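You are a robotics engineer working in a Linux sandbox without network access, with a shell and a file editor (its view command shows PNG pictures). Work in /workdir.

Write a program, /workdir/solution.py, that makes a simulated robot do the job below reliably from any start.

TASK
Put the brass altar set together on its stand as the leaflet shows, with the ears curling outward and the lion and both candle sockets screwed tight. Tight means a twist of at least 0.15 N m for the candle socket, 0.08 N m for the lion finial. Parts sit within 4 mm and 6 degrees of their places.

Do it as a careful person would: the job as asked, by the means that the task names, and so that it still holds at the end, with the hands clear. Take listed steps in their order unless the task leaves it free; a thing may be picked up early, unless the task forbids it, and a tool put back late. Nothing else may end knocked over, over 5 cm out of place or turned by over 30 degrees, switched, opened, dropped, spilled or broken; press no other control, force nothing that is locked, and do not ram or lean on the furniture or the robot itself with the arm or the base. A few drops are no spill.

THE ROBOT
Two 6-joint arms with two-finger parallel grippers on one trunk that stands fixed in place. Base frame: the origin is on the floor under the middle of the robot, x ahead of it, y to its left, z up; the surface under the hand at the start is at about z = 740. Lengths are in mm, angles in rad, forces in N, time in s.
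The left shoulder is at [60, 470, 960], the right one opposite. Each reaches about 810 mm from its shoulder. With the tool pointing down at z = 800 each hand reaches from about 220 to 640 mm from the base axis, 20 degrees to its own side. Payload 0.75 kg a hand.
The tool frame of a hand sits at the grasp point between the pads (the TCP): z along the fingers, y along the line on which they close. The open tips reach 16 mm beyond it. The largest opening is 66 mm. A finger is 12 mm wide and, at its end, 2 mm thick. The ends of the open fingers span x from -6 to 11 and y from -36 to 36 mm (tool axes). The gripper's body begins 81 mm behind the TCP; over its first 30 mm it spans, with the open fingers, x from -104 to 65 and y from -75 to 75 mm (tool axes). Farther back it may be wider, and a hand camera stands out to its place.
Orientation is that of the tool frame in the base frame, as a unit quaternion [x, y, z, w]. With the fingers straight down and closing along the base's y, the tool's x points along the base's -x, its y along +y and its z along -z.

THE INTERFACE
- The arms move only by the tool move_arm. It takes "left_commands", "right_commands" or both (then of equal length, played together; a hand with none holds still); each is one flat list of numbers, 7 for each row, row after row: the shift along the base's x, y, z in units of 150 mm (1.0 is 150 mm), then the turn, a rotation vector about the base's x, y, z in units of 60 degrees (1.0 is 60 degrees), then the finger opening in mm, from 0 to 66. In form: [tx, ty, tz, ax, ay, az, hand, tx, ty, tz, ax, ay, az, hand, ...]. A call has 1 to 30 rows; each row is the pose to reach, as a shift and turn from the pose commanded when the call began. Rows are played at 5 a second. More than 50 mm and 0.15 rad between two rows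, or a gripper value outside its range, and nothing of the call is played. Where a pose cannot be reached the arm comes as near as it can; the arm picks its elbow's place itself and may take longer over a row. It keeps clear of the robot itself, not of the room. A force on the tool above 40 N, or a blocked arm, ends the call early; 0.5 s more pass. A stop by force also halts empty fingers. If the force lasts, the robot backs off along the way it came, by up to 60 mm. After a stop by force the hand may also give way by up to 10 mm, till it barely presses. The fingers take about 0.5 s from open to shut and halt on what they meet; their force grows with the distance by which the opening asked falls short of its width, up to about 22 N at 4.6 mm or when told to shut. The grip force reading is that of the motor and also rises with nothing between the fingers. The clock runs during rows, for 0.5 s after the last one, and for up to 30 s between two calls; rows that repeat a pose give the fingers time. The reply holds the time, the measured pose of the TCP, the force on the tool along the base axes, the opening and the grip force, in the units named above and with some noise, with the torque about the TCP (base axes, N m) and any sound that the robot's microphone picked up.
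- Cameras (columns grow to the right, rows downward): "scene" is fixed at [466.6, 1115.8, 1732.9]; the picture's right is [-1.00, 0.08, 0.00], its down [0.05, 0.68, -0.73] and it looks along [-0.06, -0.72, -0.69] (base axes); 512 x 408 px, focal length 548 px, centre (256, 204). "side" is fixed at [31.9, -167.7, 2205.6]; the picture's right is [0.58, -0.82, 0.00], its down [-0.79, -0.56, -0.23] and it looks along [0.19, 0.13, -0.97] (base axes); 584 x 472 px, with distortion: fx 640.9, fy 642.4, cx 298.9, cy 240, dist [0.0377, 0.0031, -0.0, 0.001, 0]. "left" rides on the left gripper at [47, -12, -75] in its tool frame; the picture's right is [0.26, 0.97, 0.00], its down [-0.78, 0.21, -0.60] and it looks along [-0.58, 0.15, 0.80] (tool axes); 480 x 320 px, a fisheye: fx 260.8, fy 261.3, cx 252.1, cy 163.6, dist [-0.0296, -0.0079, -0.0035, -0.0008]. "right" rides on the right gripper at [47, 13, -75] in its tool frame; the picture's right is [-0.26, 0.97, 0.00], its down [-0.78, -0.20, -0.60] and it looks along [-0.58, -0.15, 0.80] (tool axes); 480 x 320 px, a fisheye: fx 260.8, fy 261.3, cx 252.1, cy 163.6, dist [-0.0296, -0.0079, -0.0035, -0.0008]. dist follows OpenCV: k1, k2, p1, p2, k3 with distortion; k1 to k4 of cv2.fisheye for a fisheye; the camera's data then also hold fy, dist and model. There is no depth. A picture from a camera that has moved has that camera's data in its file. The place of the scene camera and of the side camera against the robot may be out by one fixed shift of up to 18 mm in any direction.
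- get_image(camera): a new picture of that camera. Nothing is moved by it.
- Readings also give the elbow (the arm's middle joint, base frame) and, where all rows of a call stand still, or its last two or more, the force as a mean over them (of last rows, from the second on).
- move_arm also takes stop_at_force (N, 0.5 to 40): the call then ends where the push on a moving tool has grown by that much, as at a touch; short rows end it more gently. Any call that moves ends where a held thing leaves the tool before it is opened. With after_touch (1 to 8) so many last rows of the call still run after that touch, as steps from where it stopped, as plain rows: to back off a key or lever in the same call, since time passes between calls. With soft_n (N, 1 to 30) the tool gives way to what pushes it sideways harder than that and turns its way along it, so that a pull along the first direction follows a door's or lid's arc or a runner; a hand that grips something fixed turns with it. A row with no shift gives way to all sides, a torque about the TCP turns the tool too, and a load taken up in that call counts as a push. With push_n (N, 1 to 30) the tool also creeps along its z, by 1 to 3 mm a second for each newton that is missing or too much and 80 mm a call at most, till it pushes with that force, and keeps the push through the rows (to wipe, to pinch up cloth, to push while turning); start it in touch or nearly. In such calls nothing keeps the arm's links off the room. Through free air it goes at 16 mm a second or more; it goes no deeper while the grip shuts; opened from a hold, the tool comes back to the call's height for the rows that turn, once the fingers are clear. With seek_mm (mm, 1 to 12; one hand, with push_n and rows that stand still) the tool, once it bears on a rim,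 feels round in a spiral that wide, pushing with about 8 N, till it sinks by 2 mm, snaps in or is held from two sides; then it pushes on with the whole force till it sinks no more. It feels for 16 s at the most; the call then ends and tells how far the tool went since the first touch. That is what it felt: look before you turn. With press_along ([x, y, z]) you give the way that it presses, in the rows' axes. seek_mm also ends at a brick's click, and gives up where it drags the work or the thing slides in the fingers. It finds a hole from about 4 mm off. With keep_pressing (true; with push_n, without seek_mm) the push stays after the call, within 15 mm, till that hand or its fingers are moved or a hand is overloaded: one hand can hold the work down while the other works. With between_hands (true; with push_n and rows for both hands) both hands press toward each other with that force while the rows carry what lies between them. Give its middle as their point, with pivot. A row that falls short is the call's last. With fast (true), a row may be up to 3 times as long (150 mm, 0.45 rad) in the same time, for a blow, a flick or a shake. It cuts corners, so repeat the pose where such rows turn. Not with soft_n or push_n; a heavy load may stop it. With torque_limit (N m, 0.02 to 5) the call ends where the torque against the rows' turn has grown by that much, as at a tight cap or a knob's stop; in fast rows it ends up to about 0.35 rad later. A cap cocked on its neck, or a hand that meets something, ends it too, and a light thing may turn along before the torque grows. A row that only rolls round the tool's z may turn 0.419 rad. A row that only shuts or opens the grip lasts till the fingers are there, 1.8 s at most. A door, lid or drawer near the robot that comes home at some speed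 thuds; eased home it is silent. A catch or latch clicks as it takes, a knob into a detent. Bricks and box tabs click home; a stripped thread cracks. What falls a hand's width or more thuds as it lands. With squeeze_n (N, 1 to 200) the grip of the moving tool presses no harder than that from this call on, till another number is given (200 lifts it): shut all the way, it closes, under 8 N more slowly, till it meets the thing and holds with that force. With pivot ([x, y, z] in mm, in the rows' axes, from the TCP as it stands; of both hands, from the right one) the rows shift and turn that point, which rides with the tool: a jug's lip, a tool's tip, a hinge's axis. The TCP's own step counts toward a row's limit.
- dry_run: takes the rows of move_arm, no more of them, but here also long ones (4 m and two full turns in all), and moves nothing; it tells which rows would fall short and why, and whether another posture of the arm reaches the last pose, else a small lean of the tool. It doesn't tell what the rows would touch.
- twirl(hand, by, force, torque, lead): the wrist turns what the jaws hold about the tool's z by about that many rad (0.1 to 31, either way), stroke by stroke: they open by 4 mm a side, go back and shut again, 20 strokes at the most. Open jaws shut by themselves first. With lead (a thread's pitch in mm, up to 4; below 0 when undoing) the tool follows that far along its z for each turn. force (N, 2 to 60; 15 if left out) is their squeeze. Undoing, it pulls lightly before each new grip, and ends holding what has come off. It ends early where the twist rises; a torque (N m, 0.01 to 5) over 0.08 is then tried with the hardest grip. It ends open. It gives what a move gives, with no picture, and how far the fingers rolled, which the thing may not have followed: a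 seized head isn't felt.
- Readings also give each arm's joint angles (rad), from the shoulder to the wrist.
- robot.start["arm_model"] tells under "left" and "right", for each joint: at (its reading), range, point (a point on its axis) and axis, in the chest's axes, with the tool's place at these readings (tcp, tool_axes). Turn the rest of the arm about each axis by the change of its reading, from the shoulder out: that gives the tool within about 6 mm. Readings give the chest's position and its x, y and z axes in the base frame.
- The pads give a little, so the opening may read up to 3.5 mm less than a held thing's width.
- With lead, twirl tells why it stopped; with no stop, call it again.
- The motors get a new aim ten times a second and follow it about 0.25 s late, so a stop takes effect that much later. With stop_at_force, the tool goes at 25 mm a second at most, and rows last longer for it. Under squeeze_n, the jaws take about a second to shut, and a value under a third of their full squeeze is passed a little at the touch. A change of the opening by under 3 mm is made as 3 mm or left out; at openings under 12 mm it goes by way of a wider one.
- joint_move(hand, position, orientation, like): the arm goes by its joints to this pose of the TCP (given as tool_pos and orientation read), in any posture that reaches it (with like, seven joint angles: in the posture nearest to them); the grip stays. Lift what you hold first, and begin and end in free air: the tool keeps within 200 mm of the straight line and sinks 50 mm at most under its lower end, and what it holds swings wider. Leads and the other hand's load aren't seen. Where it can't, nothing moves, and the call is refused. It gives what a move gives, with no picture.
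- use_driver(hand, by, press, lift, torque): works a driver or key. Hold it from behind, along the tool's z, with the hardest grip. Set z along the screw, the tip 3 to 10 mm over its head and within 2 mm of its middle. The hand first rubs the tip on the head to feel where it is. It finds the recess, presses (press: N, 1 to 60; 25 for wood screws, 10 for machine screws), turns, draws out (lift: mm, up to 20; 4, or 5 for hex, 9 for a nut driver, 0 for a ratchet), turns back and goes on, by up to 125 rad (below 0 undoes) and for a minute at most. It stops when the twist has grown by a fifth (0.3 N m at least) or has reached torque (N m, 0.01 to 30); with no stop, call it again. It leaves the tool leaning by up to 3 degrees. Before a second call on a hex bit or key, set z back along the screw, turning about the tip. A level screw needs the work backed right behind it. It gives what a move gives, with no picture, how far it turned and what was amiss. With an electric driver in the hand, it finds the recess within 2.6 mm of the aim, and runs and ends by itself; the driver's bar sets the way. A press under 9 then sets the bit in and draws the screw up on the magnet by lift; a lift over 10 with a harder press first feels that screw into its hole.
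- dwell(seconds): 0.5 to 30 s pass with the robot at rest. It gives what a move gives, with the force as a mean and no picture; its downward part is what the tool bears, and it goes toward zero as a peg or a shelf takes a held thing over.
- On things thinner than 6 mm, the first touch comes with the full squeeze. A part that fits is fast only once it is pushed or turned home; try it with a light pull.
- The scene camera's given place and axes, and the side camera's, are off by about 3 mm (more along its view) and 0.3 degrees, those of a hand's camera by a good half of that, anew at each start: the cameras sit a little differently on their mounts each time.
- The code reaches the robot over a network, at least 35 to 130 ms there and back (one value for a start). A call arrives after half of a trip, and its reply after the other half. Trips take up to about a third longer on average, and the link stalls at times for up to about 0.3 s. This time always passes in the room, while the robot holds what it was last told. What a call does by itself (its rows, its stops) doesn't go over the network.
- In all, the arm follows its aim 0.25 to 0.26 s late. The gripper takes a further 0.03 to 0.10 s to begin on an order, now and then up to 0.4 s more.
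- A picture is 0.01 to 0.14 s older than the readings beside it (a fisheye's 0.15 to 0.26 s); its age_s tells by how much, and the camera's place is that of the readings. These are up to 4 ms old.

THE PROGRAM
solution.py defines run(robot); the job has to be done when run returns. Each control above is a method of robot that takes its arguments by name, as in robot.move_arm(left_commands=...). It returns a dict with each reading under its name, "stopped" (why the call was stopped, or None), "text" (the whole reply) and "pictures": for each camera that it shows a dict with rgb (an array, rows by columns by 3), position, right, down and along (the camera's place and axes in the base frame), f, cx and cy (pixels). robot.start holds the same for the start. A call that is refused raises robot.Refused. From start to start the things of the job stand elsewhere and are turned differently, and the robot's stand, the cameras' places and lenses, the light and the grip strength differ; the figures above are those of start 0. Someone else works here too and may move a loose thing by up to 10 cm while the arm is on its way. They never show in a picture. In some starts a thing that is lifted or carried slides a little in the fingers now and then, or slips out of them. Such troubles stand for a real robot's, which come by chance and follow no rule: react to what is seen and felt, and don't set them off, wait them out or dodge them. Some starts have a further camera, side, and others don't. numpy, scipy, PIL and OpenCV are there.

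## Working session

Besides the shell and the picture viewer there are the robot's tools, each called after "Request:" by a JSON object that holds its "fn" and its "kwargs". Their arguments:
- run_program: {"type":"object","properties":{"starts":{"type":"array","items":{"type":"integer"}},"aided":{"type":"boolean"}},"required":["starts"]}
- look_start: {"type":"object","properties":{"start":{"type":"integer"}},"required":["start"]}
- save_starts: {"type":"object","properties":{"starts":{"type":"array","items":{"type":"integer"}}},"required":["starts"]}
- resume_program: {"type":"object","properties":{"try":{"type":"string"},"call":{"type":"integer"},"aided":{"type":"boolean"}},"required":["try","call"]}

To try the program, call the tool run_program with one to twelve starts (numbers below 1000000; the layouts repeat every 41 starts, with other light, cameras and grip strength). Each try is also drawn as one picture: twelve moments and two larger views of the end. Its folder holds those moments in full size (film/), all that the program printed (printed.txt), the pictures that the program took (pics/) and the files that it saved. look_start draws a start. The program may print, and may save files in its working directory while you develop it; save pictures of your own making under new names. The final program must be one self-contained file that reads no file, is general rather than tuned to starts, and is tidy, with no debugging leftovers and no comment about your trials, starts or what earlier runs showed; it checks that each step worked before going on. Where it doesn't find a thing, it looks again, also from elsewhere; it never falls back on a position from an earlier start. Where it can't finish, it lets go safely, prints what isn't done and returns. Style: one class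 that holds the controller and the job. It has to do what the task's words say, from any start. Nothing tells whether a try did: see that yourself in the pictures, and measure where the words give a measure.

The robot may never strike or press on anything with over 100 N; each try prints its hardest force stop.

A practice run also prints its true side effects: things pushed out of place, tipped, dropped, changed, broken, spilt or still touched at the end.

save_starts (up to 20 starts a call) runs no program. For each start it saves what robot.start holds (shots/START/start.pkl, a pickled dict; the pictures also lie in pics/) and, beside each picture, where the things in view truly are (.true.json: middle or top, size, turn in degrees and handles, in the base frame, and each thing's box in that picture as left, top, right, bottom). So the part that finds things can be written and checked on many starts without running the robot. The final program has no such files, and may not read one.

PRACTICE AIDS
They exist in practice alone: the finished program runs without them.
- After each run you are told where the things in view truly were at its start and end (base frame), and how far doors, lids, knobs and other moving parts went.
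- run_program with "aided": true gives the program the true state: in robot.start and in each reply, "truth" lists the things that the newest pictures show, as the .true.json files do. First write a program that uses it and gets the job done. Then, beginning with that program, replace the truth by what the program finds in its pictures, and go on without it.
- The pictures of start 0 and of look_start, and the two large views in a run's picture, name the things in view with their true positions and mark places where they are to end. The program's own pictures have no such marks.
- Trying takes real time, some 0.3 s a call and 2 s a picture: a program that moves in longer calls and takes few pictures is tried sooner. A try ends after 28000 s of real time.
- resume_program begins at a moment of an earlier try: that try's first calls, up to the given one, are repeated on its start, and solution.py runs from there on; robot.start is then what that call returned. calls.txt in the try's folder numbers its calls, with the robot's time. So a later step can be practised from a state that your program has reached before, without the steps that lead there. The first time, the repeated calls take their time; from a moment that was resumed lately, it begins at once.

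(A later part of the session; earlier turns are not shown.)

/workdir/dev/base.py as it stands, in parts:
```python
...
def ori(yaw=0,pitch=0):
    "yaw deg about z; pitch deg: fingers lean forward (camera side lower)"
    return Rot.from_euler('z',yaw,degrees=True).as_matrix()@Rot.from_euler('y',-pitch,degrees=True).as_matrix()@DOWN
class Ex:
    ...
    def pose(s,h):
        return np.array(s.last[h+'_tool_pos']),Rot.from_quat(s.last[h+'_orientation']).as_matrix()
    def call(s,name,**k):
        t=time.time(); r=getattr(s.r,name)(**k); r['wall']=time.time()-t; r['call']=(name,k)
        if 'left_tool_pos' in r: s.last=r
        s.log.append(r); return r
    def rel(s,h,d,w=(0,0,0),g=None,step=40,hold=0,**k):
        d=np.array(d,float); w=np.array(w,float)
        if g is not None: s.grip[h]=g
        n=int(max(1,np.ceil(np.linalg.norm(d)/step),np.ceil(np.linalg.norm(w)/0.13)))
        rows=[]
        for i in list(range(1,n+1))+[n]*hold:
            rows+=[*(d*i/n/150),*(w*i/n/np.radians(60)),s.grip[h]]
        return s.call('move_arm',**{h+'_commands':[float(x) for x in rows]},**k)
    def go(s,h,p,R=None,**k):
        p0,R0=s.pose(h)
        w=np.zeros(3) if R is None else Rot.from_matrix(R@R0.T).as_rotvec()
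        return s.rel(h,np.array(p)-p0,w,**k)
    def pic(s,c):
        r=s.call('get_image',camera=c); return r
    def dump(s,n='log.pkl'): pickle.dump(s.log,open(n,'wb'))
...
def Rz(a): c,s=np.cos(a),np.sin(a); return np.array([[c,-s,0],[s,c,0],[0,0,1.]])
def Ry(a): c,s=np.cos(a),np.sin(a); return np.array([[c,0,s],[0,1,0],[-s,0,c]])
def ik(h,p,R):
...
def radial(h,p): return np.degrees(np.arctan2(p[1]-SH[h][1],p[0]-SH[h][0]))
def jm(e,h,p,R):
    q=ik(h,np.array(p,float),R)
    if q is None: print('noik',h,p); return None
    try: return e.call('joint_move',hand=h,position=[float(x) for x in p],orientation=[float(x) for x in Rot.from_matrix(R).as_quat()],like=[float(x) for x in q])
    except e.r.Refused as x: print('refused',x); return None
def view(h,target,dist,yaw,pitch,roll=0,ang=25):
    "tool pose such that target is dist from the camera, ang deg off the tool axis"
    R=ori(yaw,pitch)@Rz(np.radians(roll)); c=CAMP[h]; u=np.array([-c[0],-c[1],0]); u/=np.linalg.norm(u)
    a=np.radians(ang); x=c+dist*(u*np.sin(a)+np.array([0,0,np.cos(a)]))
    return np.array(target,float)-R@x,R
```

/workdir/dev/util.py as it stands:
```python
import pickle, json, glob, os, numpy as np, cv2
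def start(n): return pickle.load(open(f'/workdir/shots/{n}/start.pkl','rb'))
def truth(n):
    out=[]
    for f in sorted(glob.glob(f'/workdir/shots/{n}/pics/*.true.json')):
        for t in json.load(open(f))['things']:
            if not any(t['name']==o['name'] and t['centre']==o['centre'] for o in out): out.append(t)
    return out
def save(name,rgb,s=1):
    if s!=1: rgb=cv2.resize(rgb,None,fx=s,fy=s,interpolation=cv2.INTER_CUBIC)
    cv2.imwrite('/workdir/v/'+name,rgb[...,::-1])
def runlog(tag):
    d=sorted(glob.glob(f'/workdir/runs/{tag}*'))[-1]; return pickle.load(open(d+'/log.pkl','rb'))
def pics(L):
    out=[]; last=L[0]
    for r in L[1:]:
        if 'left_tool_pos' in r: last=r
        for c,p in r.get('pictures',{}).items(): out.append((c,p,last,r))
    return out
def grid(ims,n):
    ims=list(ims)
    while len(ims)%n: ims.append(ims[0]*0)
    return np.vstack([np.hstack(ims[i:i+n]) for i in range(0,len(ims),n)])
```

View /workdir/v/a.png

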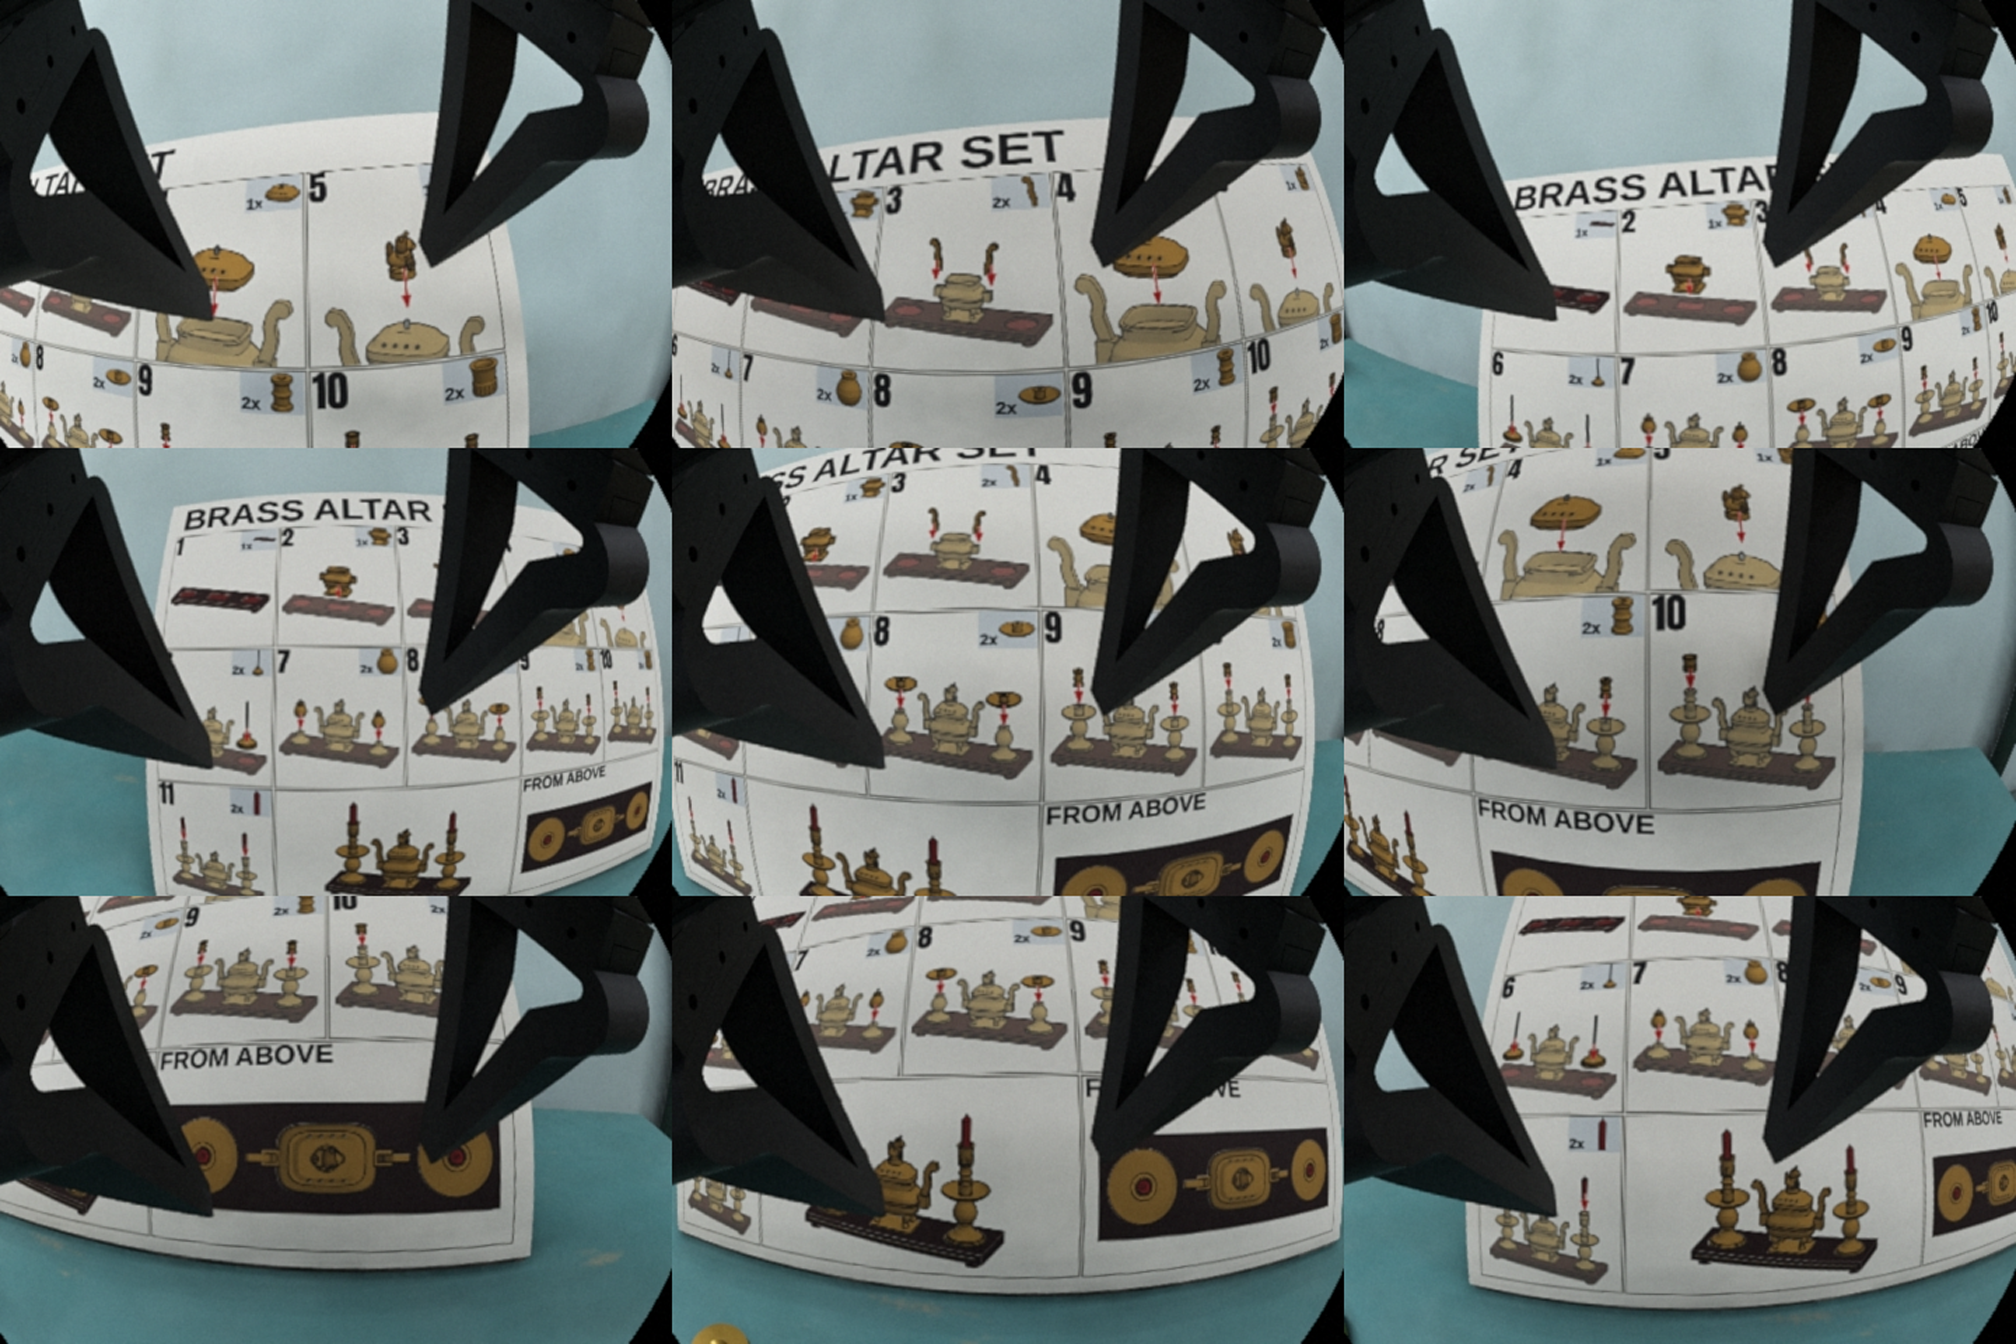

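```bash
cd /workdir; cat >> dev/base.py <<'E'
def body_pts():
    P=[[x,y,z] for x in np.linspace(-104,65,8) for y in np.linspace(-75,75,7) for z in (-81,-111)]
    P+=[[0,s*(34+k*0.4),16-k] for s in (-1,1) for k in np.linspace(0,90,10)]
    P+=[[47+x,y,-65] for x in (-15,15) for y in (-25,0,25)]
    return np.array(P,float)
BP=body_pts()
def clear(p,R,T):
    X=BP@R.T+p; m=(X[:,2]-740).min()
    for t in T:
        c=np.array(t['centre']); a=np.radians(t['yaw']); Y=(X-c)@Rz(a); s=np.array(t['size'])/2
        if t['name']=='candlestick foot': s=np.array([15,15,82])
        m=min(m,np.linalg.norm(np.maximum(abs(Y)-s,0),axis=1).min())
    return m
def reach(e,h,p,R,n=2):
    for i in range(n):
        e.go(h,p,R,hold=2)
def hop(e,h,p,R):
    p0,R0=e.pose(h)
    up=lambda p,R: next((p+np.array([0,0,dz]) for dz in np.arange(max(0,990-p[2]),-1,-20) if ik(h,p+np.array([0,0,dz]),R) is not None),p)
    if np.linalg.norm(p0-p)>150: e.go(h,up(p0,R0),R0); r=jm(e,h,up(p,R),R)
    else: r=jm(e,h,p+[0,0,30],R)
    if r is None: return False
    reach(e,h,p,R); return True
E
python3 -c "
import sys; sys.path.insert(0,'dev')
from util import *; from geo import *
c=Cam(start(0)['pictures']['side']); print(c.onz([[289,264],[308,289]],765))"
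cat > solution.py <<'E'
import sys; sys.path.insert(0,'/workdir/dev')
from base import *
from util import truth
def run(robot):
    e=Ex(robot); T=truth(0)
    jm(e,'right',[200,-480,1080],ori(0))
    def do(h,c,dist,views):
        for dy,pitch,roll in views:
            for dd in (0,20,40,70):
                p,R=view(h,c,dist+dd,radial(h,c)+dy,pitch,roll,24)
                if ik(h,p,R) is not None and clear(p,R,T)>18: break
            else: print('skip',c,dy,pitch); continue
            if hop(e,h,p,R): e.pic(h)['what']=c
    V=[(0,-25,0),(0,0,0),(0,45,0),(-60,35,0),(60,35,0)]
    do('left',[414,415,800],190,V+[(-90,40,0),(90,40,0),(9,60,0)])
    do('left',[475,551,763],125,V[:3]+[(0,55,0)])
    do('left',[242,366,760],120,V[:3]+[(70,50,0)])
    do('left',[236,242,753],130,V[:3]+[(70,50,0)])
    do('left',[248,129,756],120,V[:3]+[(0,55,0)])
    do('left',[516,155,770],150,V[:3]); do('left',[516,155,890],120,V[1:3]+[(0,60,0)])
    do('left',[383,243,765],200,V[1:3]); do('left',[383,108,765],200,V[1:3])
    e.go('left',e.pose('left')[0]+[0,0,100]); jm(e,'left',[200,480,1080],ori(0))
    do('right',[428,-152,761],140,V)
    do('right',[260,-224,795],170,V+[(-50,55,0)])
    do('right',[271,-137,790],130,V[:3])
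    do('right',[256,10,765],125,V+[(90,45,0),(-90,45,0)])
    for r in e.log[1:]:
        if r['stopped']: print(r['call'][0],r.get('clock'),r['stopped'])
    e.dump()
E
```

```text
[[251.57931035  15.8600386  765.        ]
 [229.62530505 -52.80120705 765.        ]]
```

Request:
{"fn": "run_program", "kwargs": {"starts": [0], "aided": true}}

```text
start 0: the program ran to its end; ended at 210 s after 167 calls; force stops 0; side effects: none; picture: runs/007_start0/film.png
truly, at the start (base frame, mm): altar stand middle [383.0, 108.0, 755.0], turned -93.0 degrees; candlestick foot middle [516.0, 155.0, 822.0], turned -164.0 degrees; brass baluster middle [475.0, 551.0, 763.0], turned -94.0 degrees; wax catcher middle [236.0, 242.0, 753.0], turned -87.0 degrees; brass sleeve middle [242.0, 366.0, 760.0], turned 134.0 degrees; altar candle middle [271.0, -137.0, 781.0], turned -97.0 degrees; candlestick foot middle [543.0, -234.0, 822.0], turned -110.0 degrees; brass baluster middle [364.0, -246.0, 763.0], turned -94.0 degrees; wax catcher middle [398.0, -394.0, 753.0], turned 104.0 degrees; brass sleeve middle [565.0, -66.0, 760.0], turned -100.0 degrees; altar candle middle [252.0, -296.0, 781.0], turned -97.0 degrees; brass incense burner middle [414.0, 415.0, 791.0], turned -179.0 degrees; burner ear middle [264.0, -196.0, 787.0], turned -97.0 degrees; burner ear middle [257.0, -252.0, 787.0], turned -97.0 degrees; burner lid middle [428.0, -152.0, 761.0], turned 36.0 degrees; candle socket middle [248.0, 129.0, 756.0], turned 30.0 degrees
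truly, at the end (base frame, mm): altar stand middle [383.0, 108.0, 755.0], turned -93.0 degrees; candlestick foot middle [516.0, 155.0, 822.0], turned -164.0 degrees; brass baluster middle [475.0, 551.0, 763.0], turned -94.0 degrees; wax catcher middle [236.0, 242.0, 753.0], turned -87.0 degrees; brass sleeve middle [313.0, 325.0, 760.0], turned 133.0 degrees; altar candle middle [270.0, -127.0, 781.0], turned -106.0 degrees; candlestick foot middle [543.0, -234.0, 822.0], turned -110.0 degrees; brass baluster middle [364.0, -246.0, 763.0], turned -94.0 degrees; wax catcher middle [398.0, -394.0, 753.0], turned 104.0 degrees; brass sleeve middle [565.0, -66.0, 760.0], turned -100.0 degrees; altar candle middle [232.0, -283.0, 781.0], turned -105.0 degrees; brass incense burner middle [414.0, 415.0, 791.0], turned -179.0 degrees; burner ear middle [256.0, -186.0, 787.0], turned -104.0 degrees; burner ear middle [243.0, -240.0, 787.0], turned -104.0 degrees; burner lid middle [428.0, -152.0, 761.0], turned 36.0 degrees; candle socket middle [248.0, 129.0, 756.0], turned 30.0 degrees
noik left [295.07 405.2  857.64]
skip [475, 551, 763] 0 45
skip [475, 551, 763] 0 55
skip [242, 366, 760] 0 45
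refused it found no way there; nothing moved
skip [236, 242, 753] 0 45
refused it found no way there; nothing moved
skip [248, 129, 756] 0 45
skip [248, 129, 756] 0 55
skip [516, 155, 770] 0 -25
skip [516, 155, 770] 0 45
skip [516, 155, 890] 0 60
skip [428, -152, 761] 0 45
refused it found no way there; nothing moved
skip [271, -137, 790] 0 45
skip [256, 10, 765] 0 -25
skip [256, 10, 765] 0 45
refused it found no way there; nothing moved
joint_move 200.4 stopped (right hand): the arm was blocked (hand on the robot's body); the commanded pose is now the measured one
```

```bash
cd /workdir/dev; python3 -c "
from util import *
P=pics(runlog('007'))
ims=[]
for i,(c,p,l,r) in enumerate(P):
    im=p['rgb'][::-1,::-1].copy(); cv2.putText(im,str(i),(5,20),0,0.7,(255,255,0),2); ims.append(im)
print(len(ims))
save('a.png',grid(ims[:20],4),1)
save('b.png',grid(ims[20:],4),1)
"
```

```text
37
```

View /workdir/v/a.png

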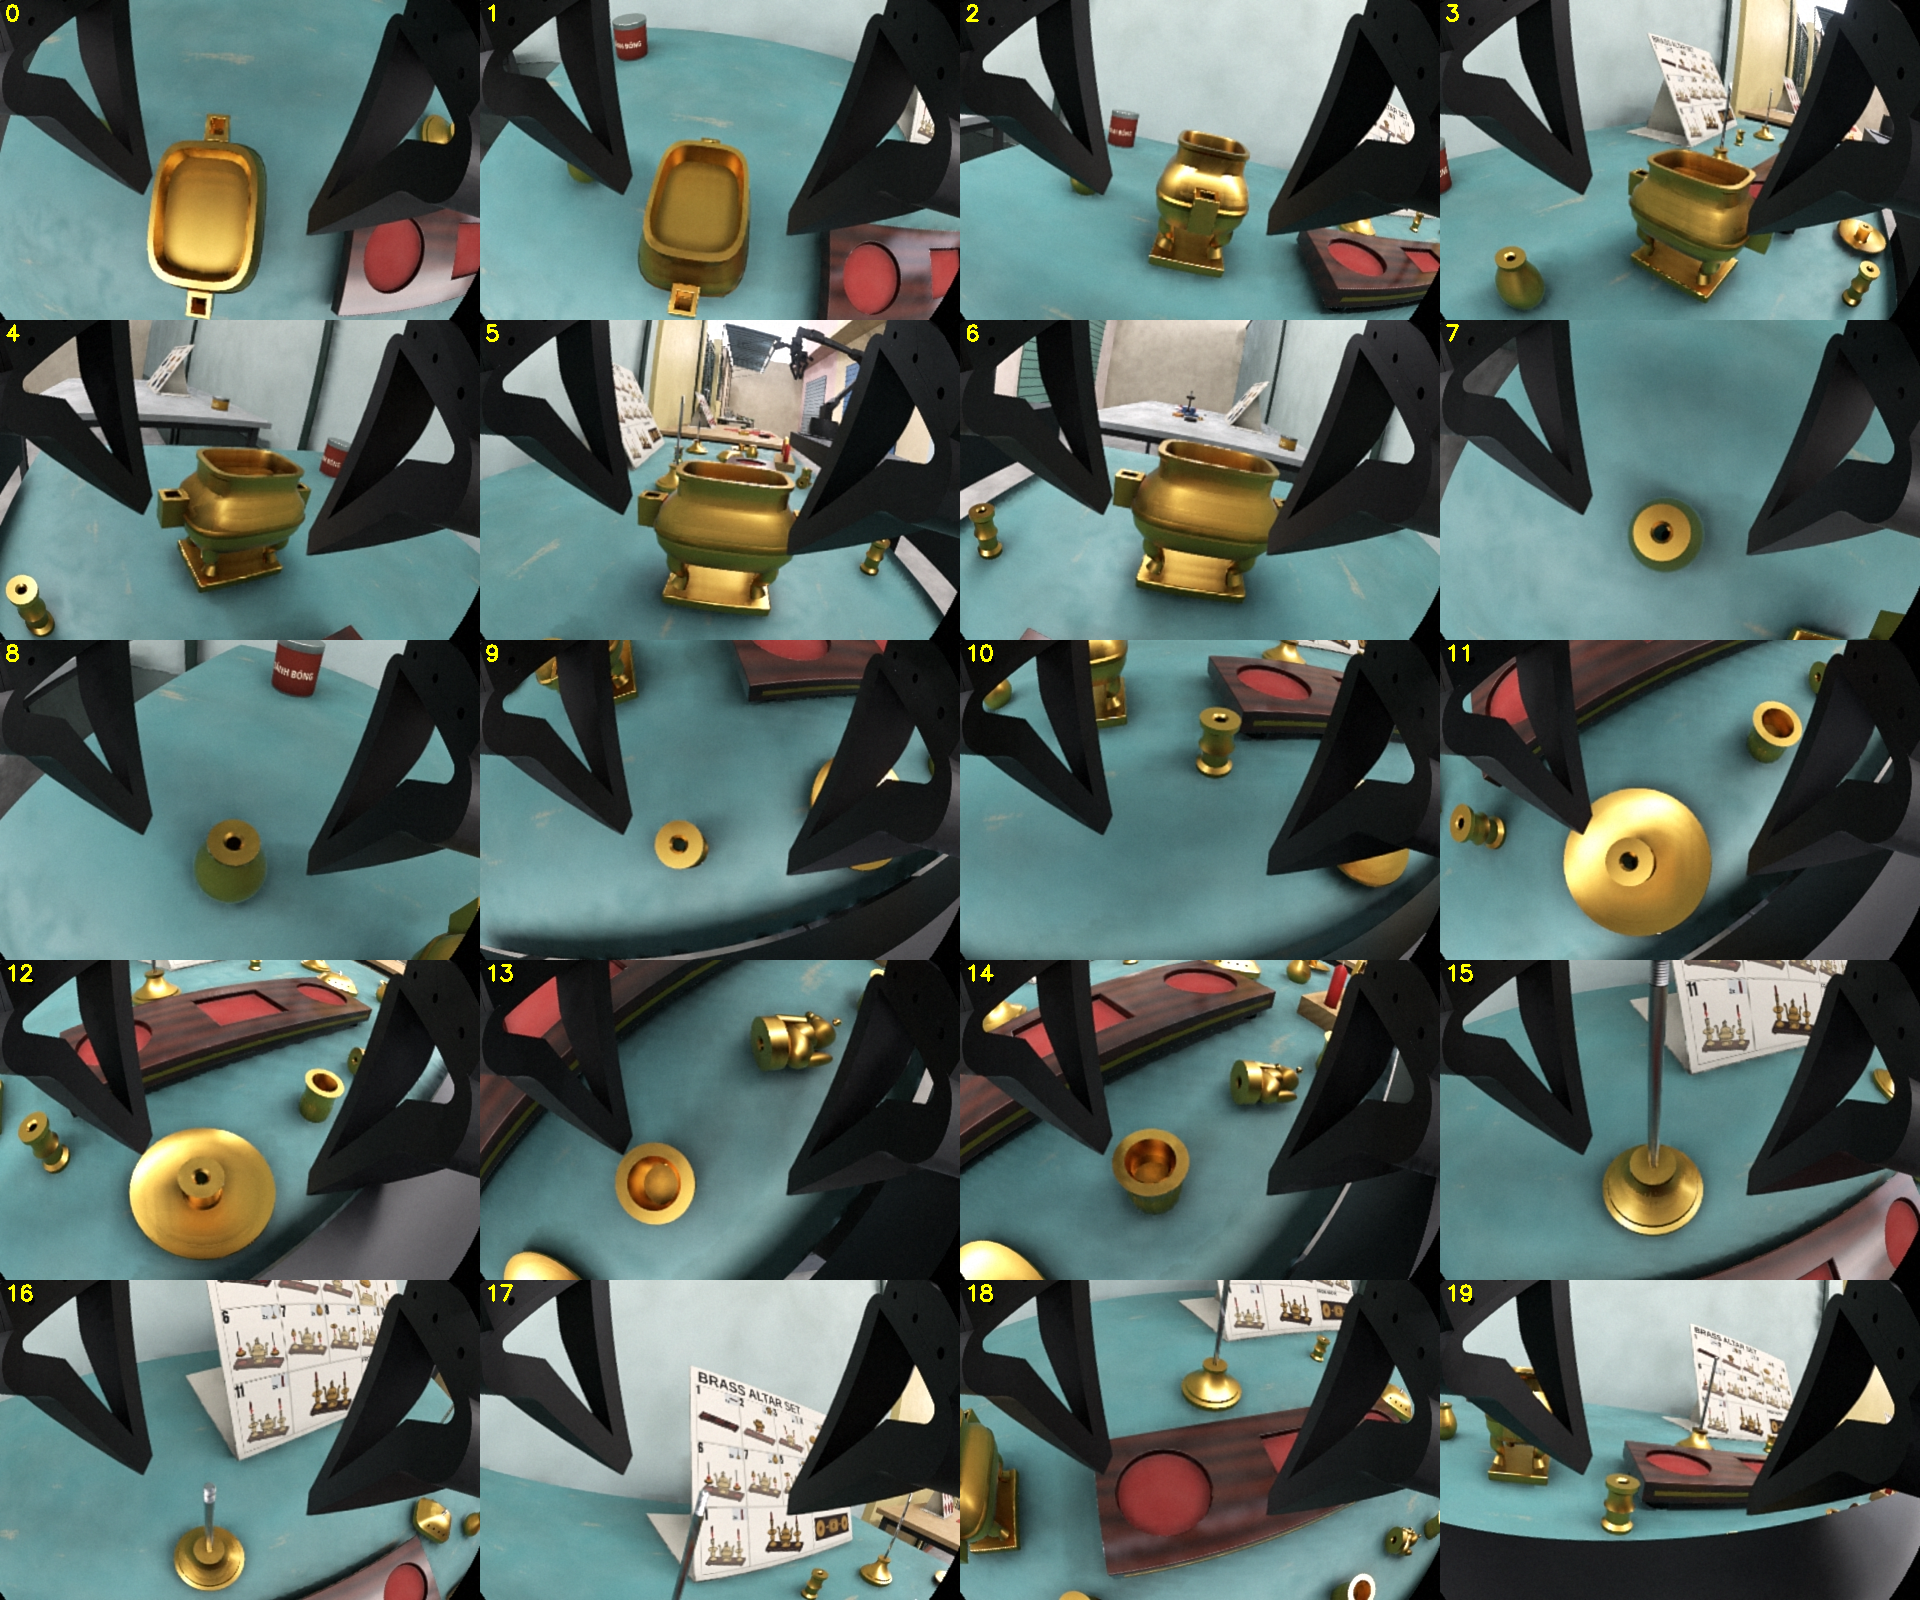

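View /workdir/v/b.png

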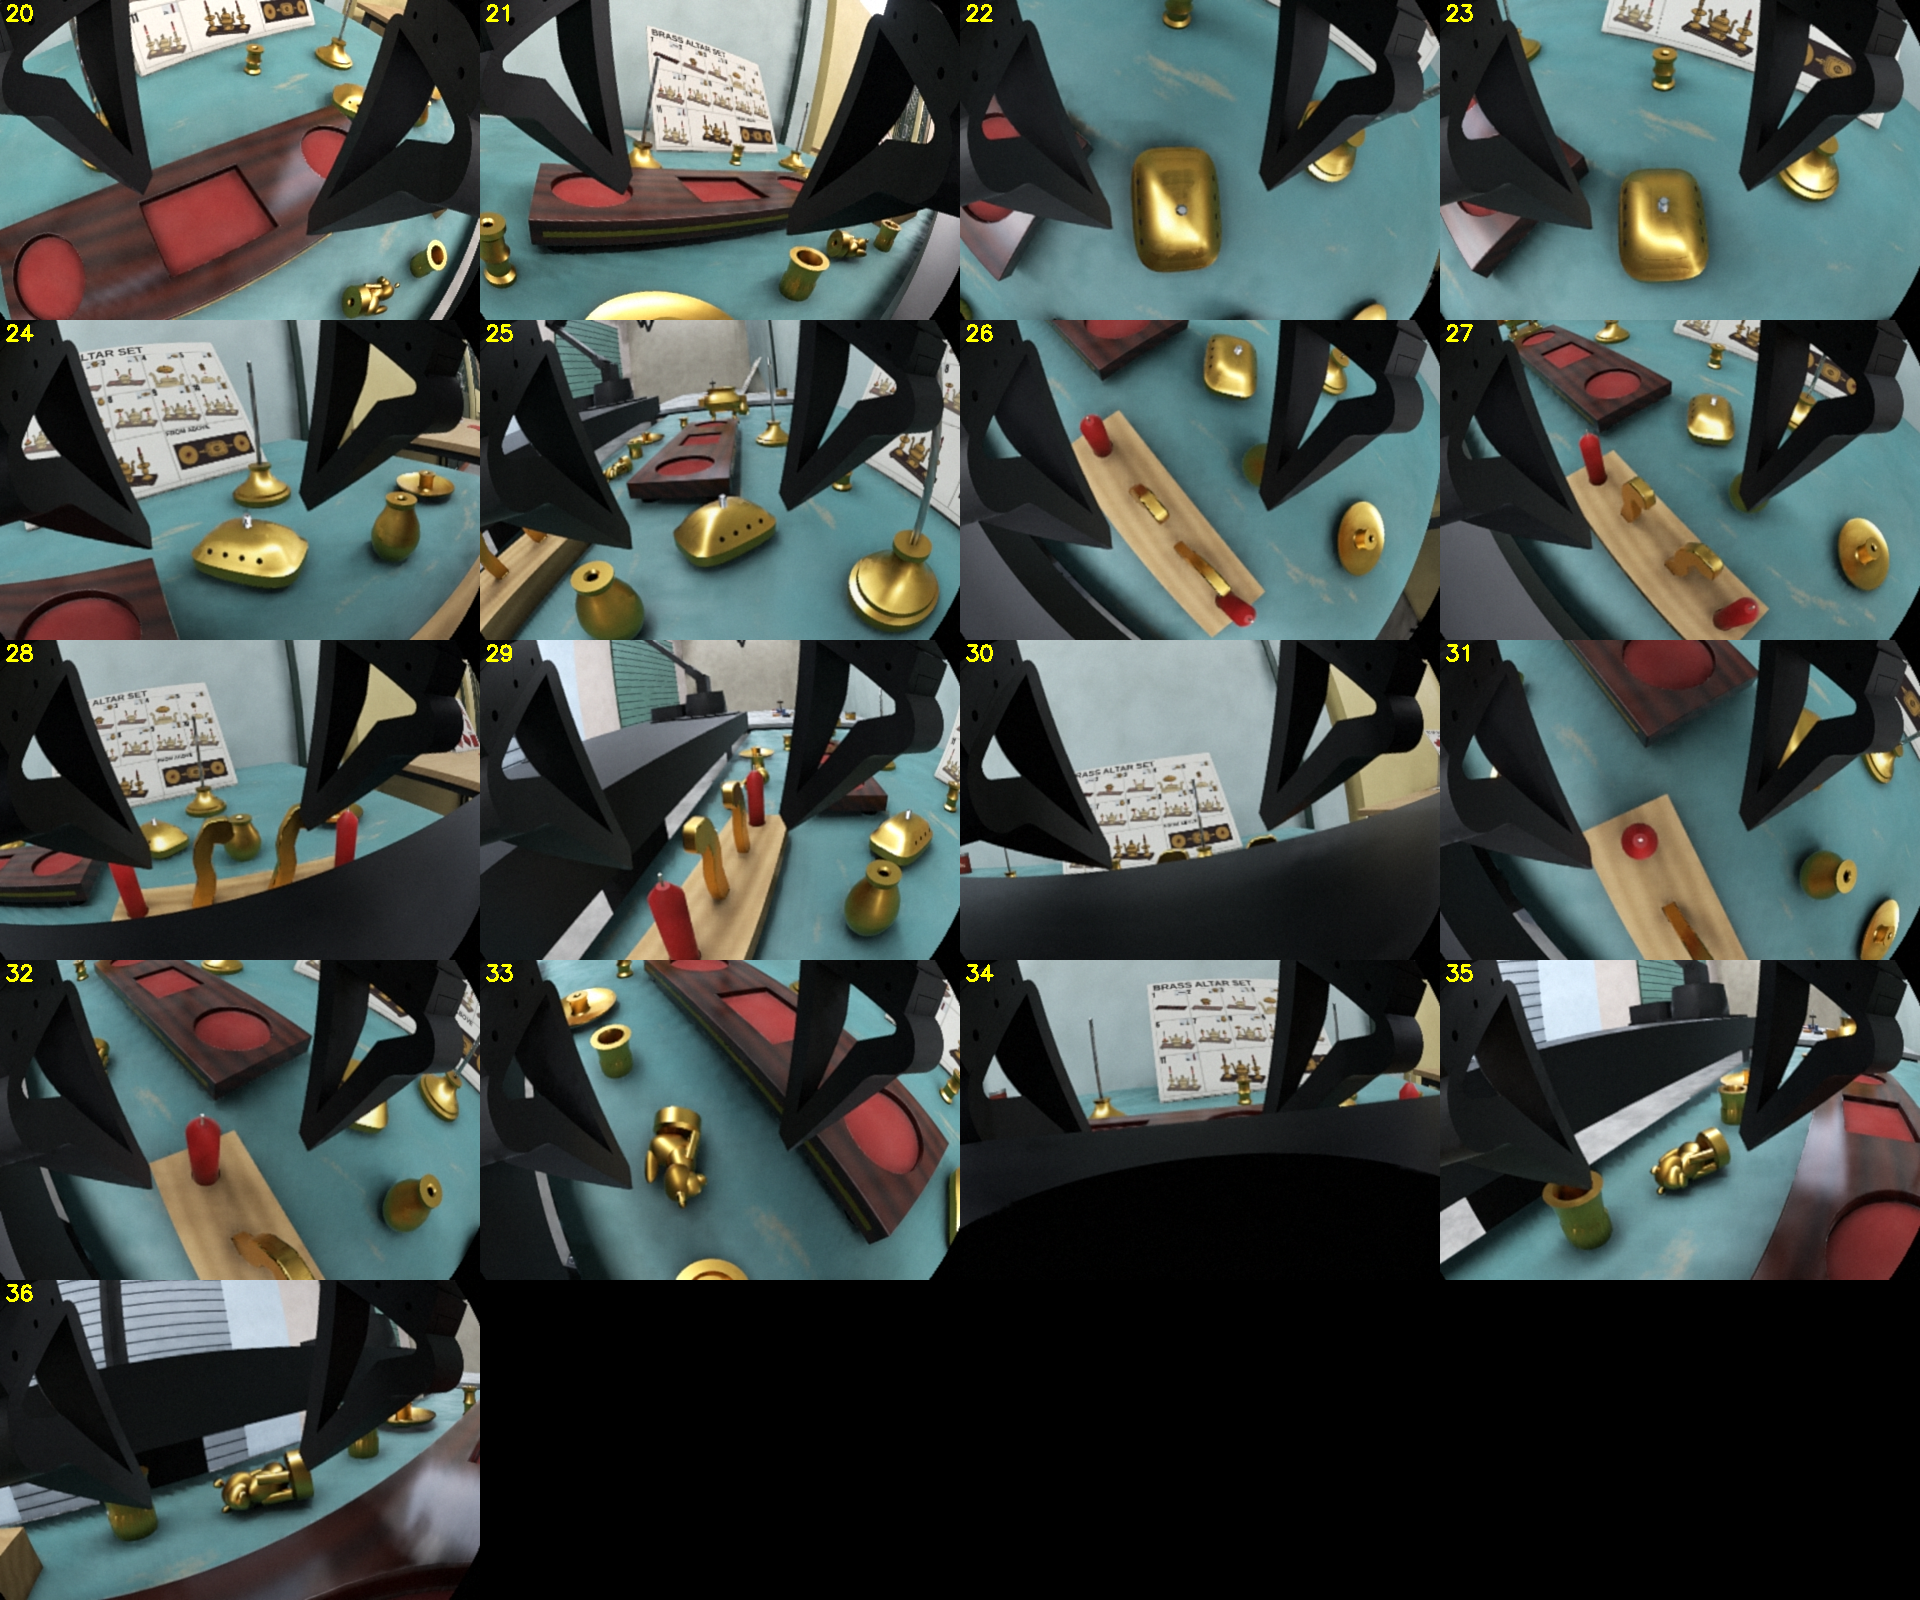

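```bash
cd /workdir/dev
python3 -c "
from util import *
P=pics(runlog('007'))
def cr(i,x,y,w=80,s=4):
    im=P[i][1]['rgb'][::-1,::-1]; im=cv2.copyMakeBorder(im,100,100,100,100,0)
    return cv2.resize(im[y+100-w:y+100+w,x+100-w:x+100+w],(480,480),interpolation=cv2.INTER_CUBIC)
save('a.png',grid([cr(2,242,200,85),cr(6,235,200,95),cr(0,208,215,110),cr(24,250,225,70),cr(24,395,205,45),cr(19,178,220,40),cr(21,325,272,40),cr(25,415,250,60),cr(28,250,220,70),cr(36,265,205,55),cr(33,195,195,60),cr(13,315,85,55)],4))
"
```

```text
(no output)
```

View /workdir/v/a.png

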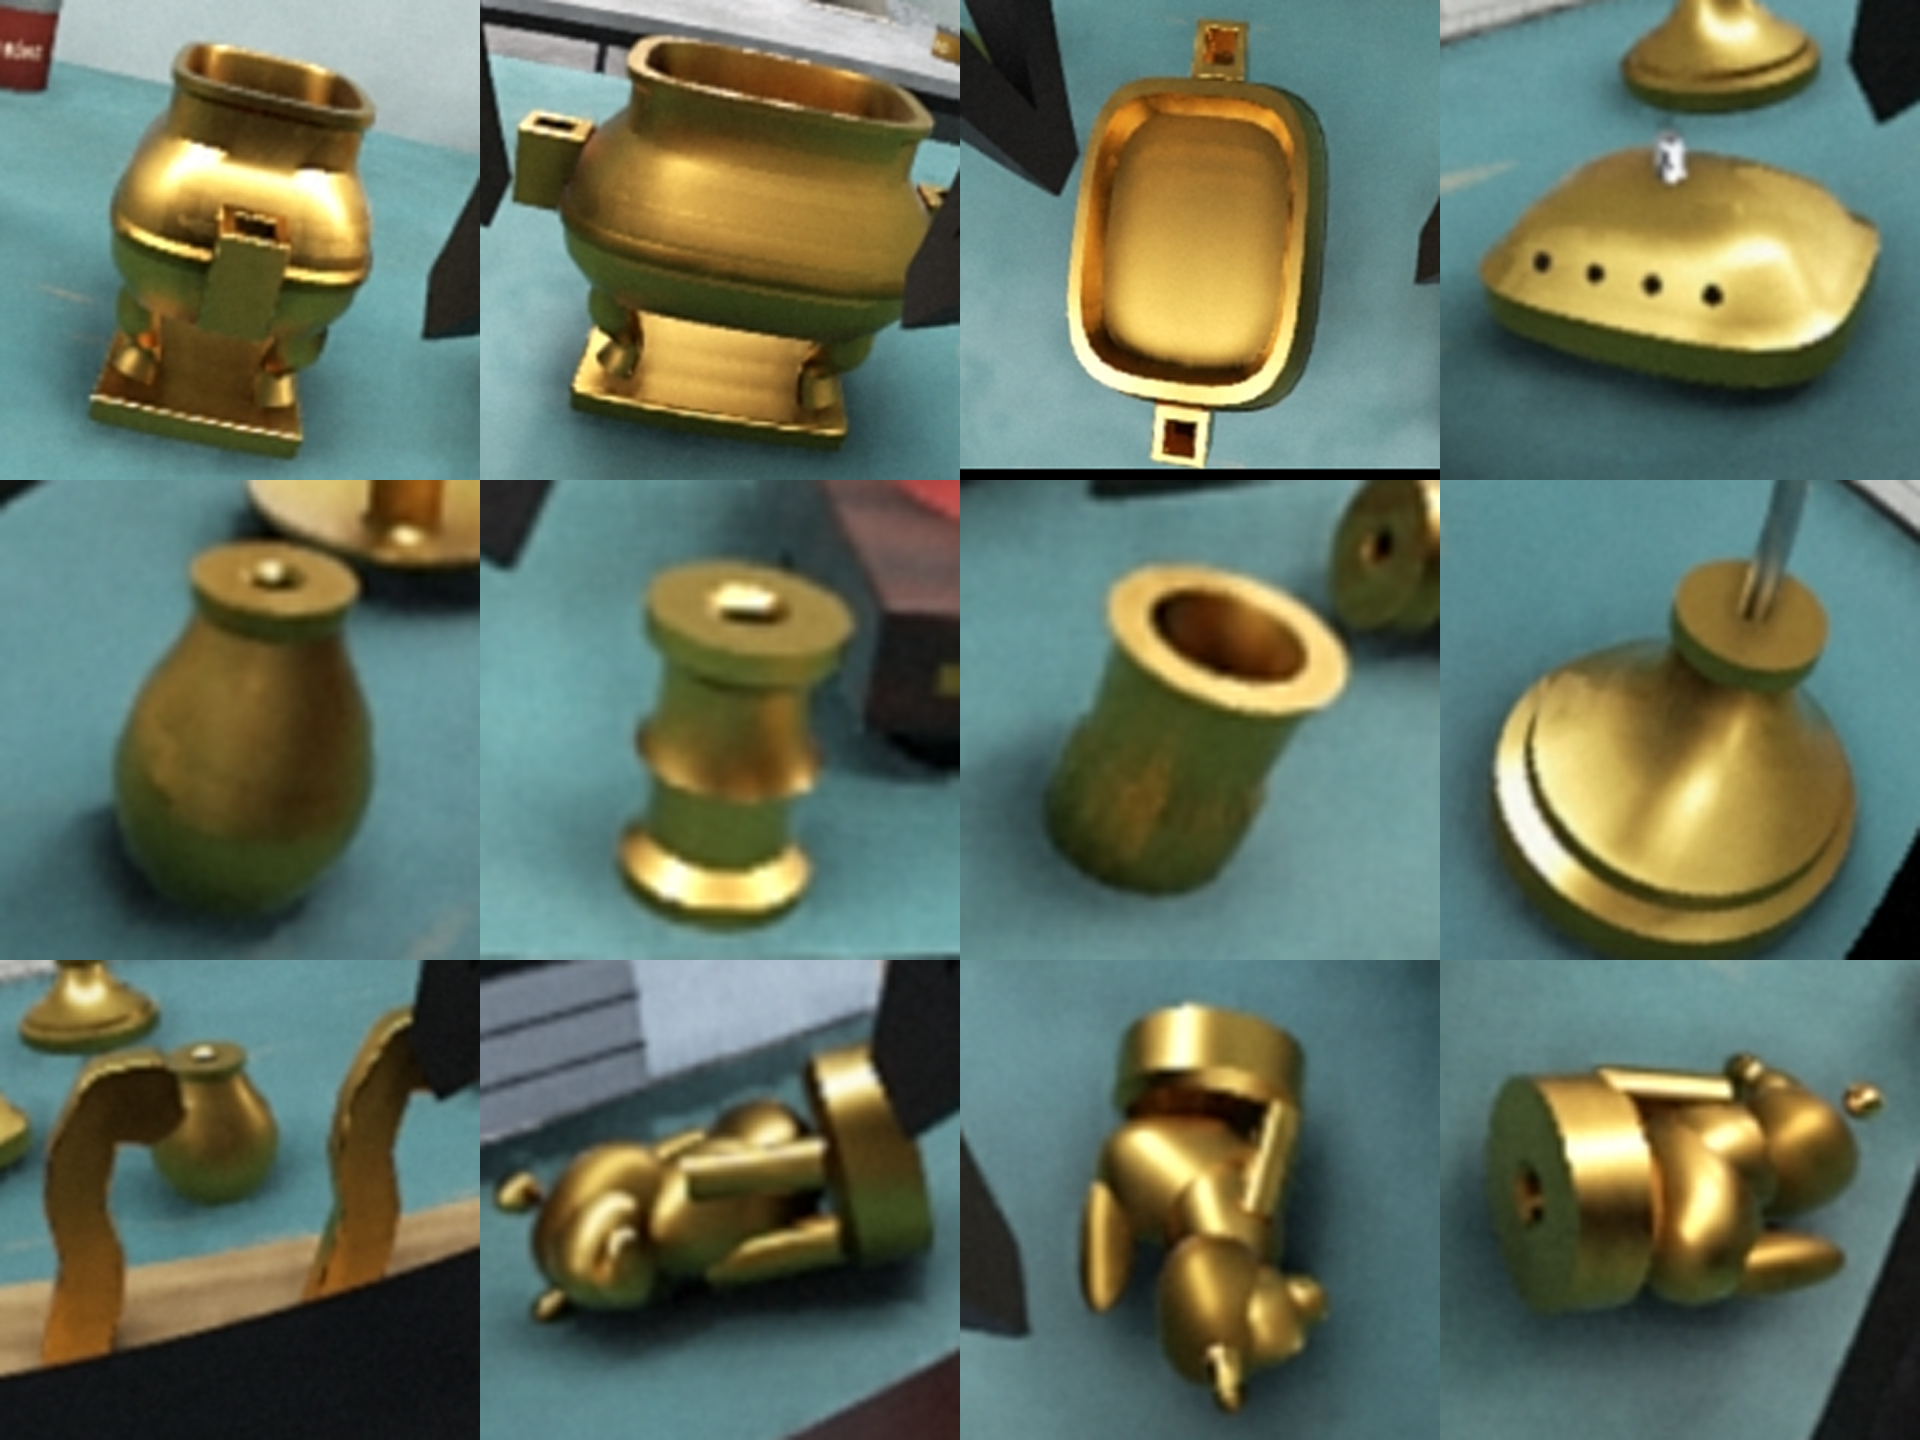

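```bash
cd /workdir; cat > solution.py <<'E'
import sys; sys.path.insert(0,'/workdir/dev')
from base import *
def run(robot):
    e=Ex(robot)
    # fingers against the wall
    for h,y in (('left',350),('right',-450)):
        jm(e,h,[450,y,1050],ori(0,60))
        for g in (66,52,40,28,16,6,0):
            e.rel(h,[0,0,0],g=g,hold=4); e.pic(h)['what']=('finger',g)
        e.rel(h,[0,0,0],g=66,hold=2)
    # left camera looks at right gripper
    c=np.array([400,-40,1040.])
    p,R=view('left',c,260,-70,50,0,24); jm(e,'left',p,R); reach(e,'left',p,R)
    for yaw in (-45,0,45,90,135,180):
        R=ori(yaw); pp=c-[0,0,70]
        if jm(e,'right',pp,R): reach(e,'right',pp,R); e.pic('left')['what']=('grip',yaw)
    R=ori(70,70); jm(e,'right',c,R); reach(e,'right',c,R); e.pic('left')['what']=('grip',1)
    jm(e,'right',[200,-480,1080],ori(0))
    # small steps
    p=np.array([400,180,900.]); R=ori(-35,10); jm(e,'left',p,R); e.call('dwell',seconds=1); e.pic('left')['what']=('step',0)
    cmd=np.zeros(3); p0=e.pose('left')[0]; print('off',p0-p)
    for ax in range(3):
        for s in (1,1,1,1,2,2,4,-1,-1,-1,-1,-2,-2,-4,-4,4):
            d=np.zeros(3); d[ax]=s; cmd+=d; r=e.rel('left',d,hold=0); a=e.pose('left')[0]-p0
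            r=e.call('dwell',seconds=0.5); e.pic('left')['what']=('step',cmd.copy())
            print(cmd,a,e.pose('left')[0]-p0,np.array(r['left_mean force']))
    e.dump()
E
```

```text
(no output)
```

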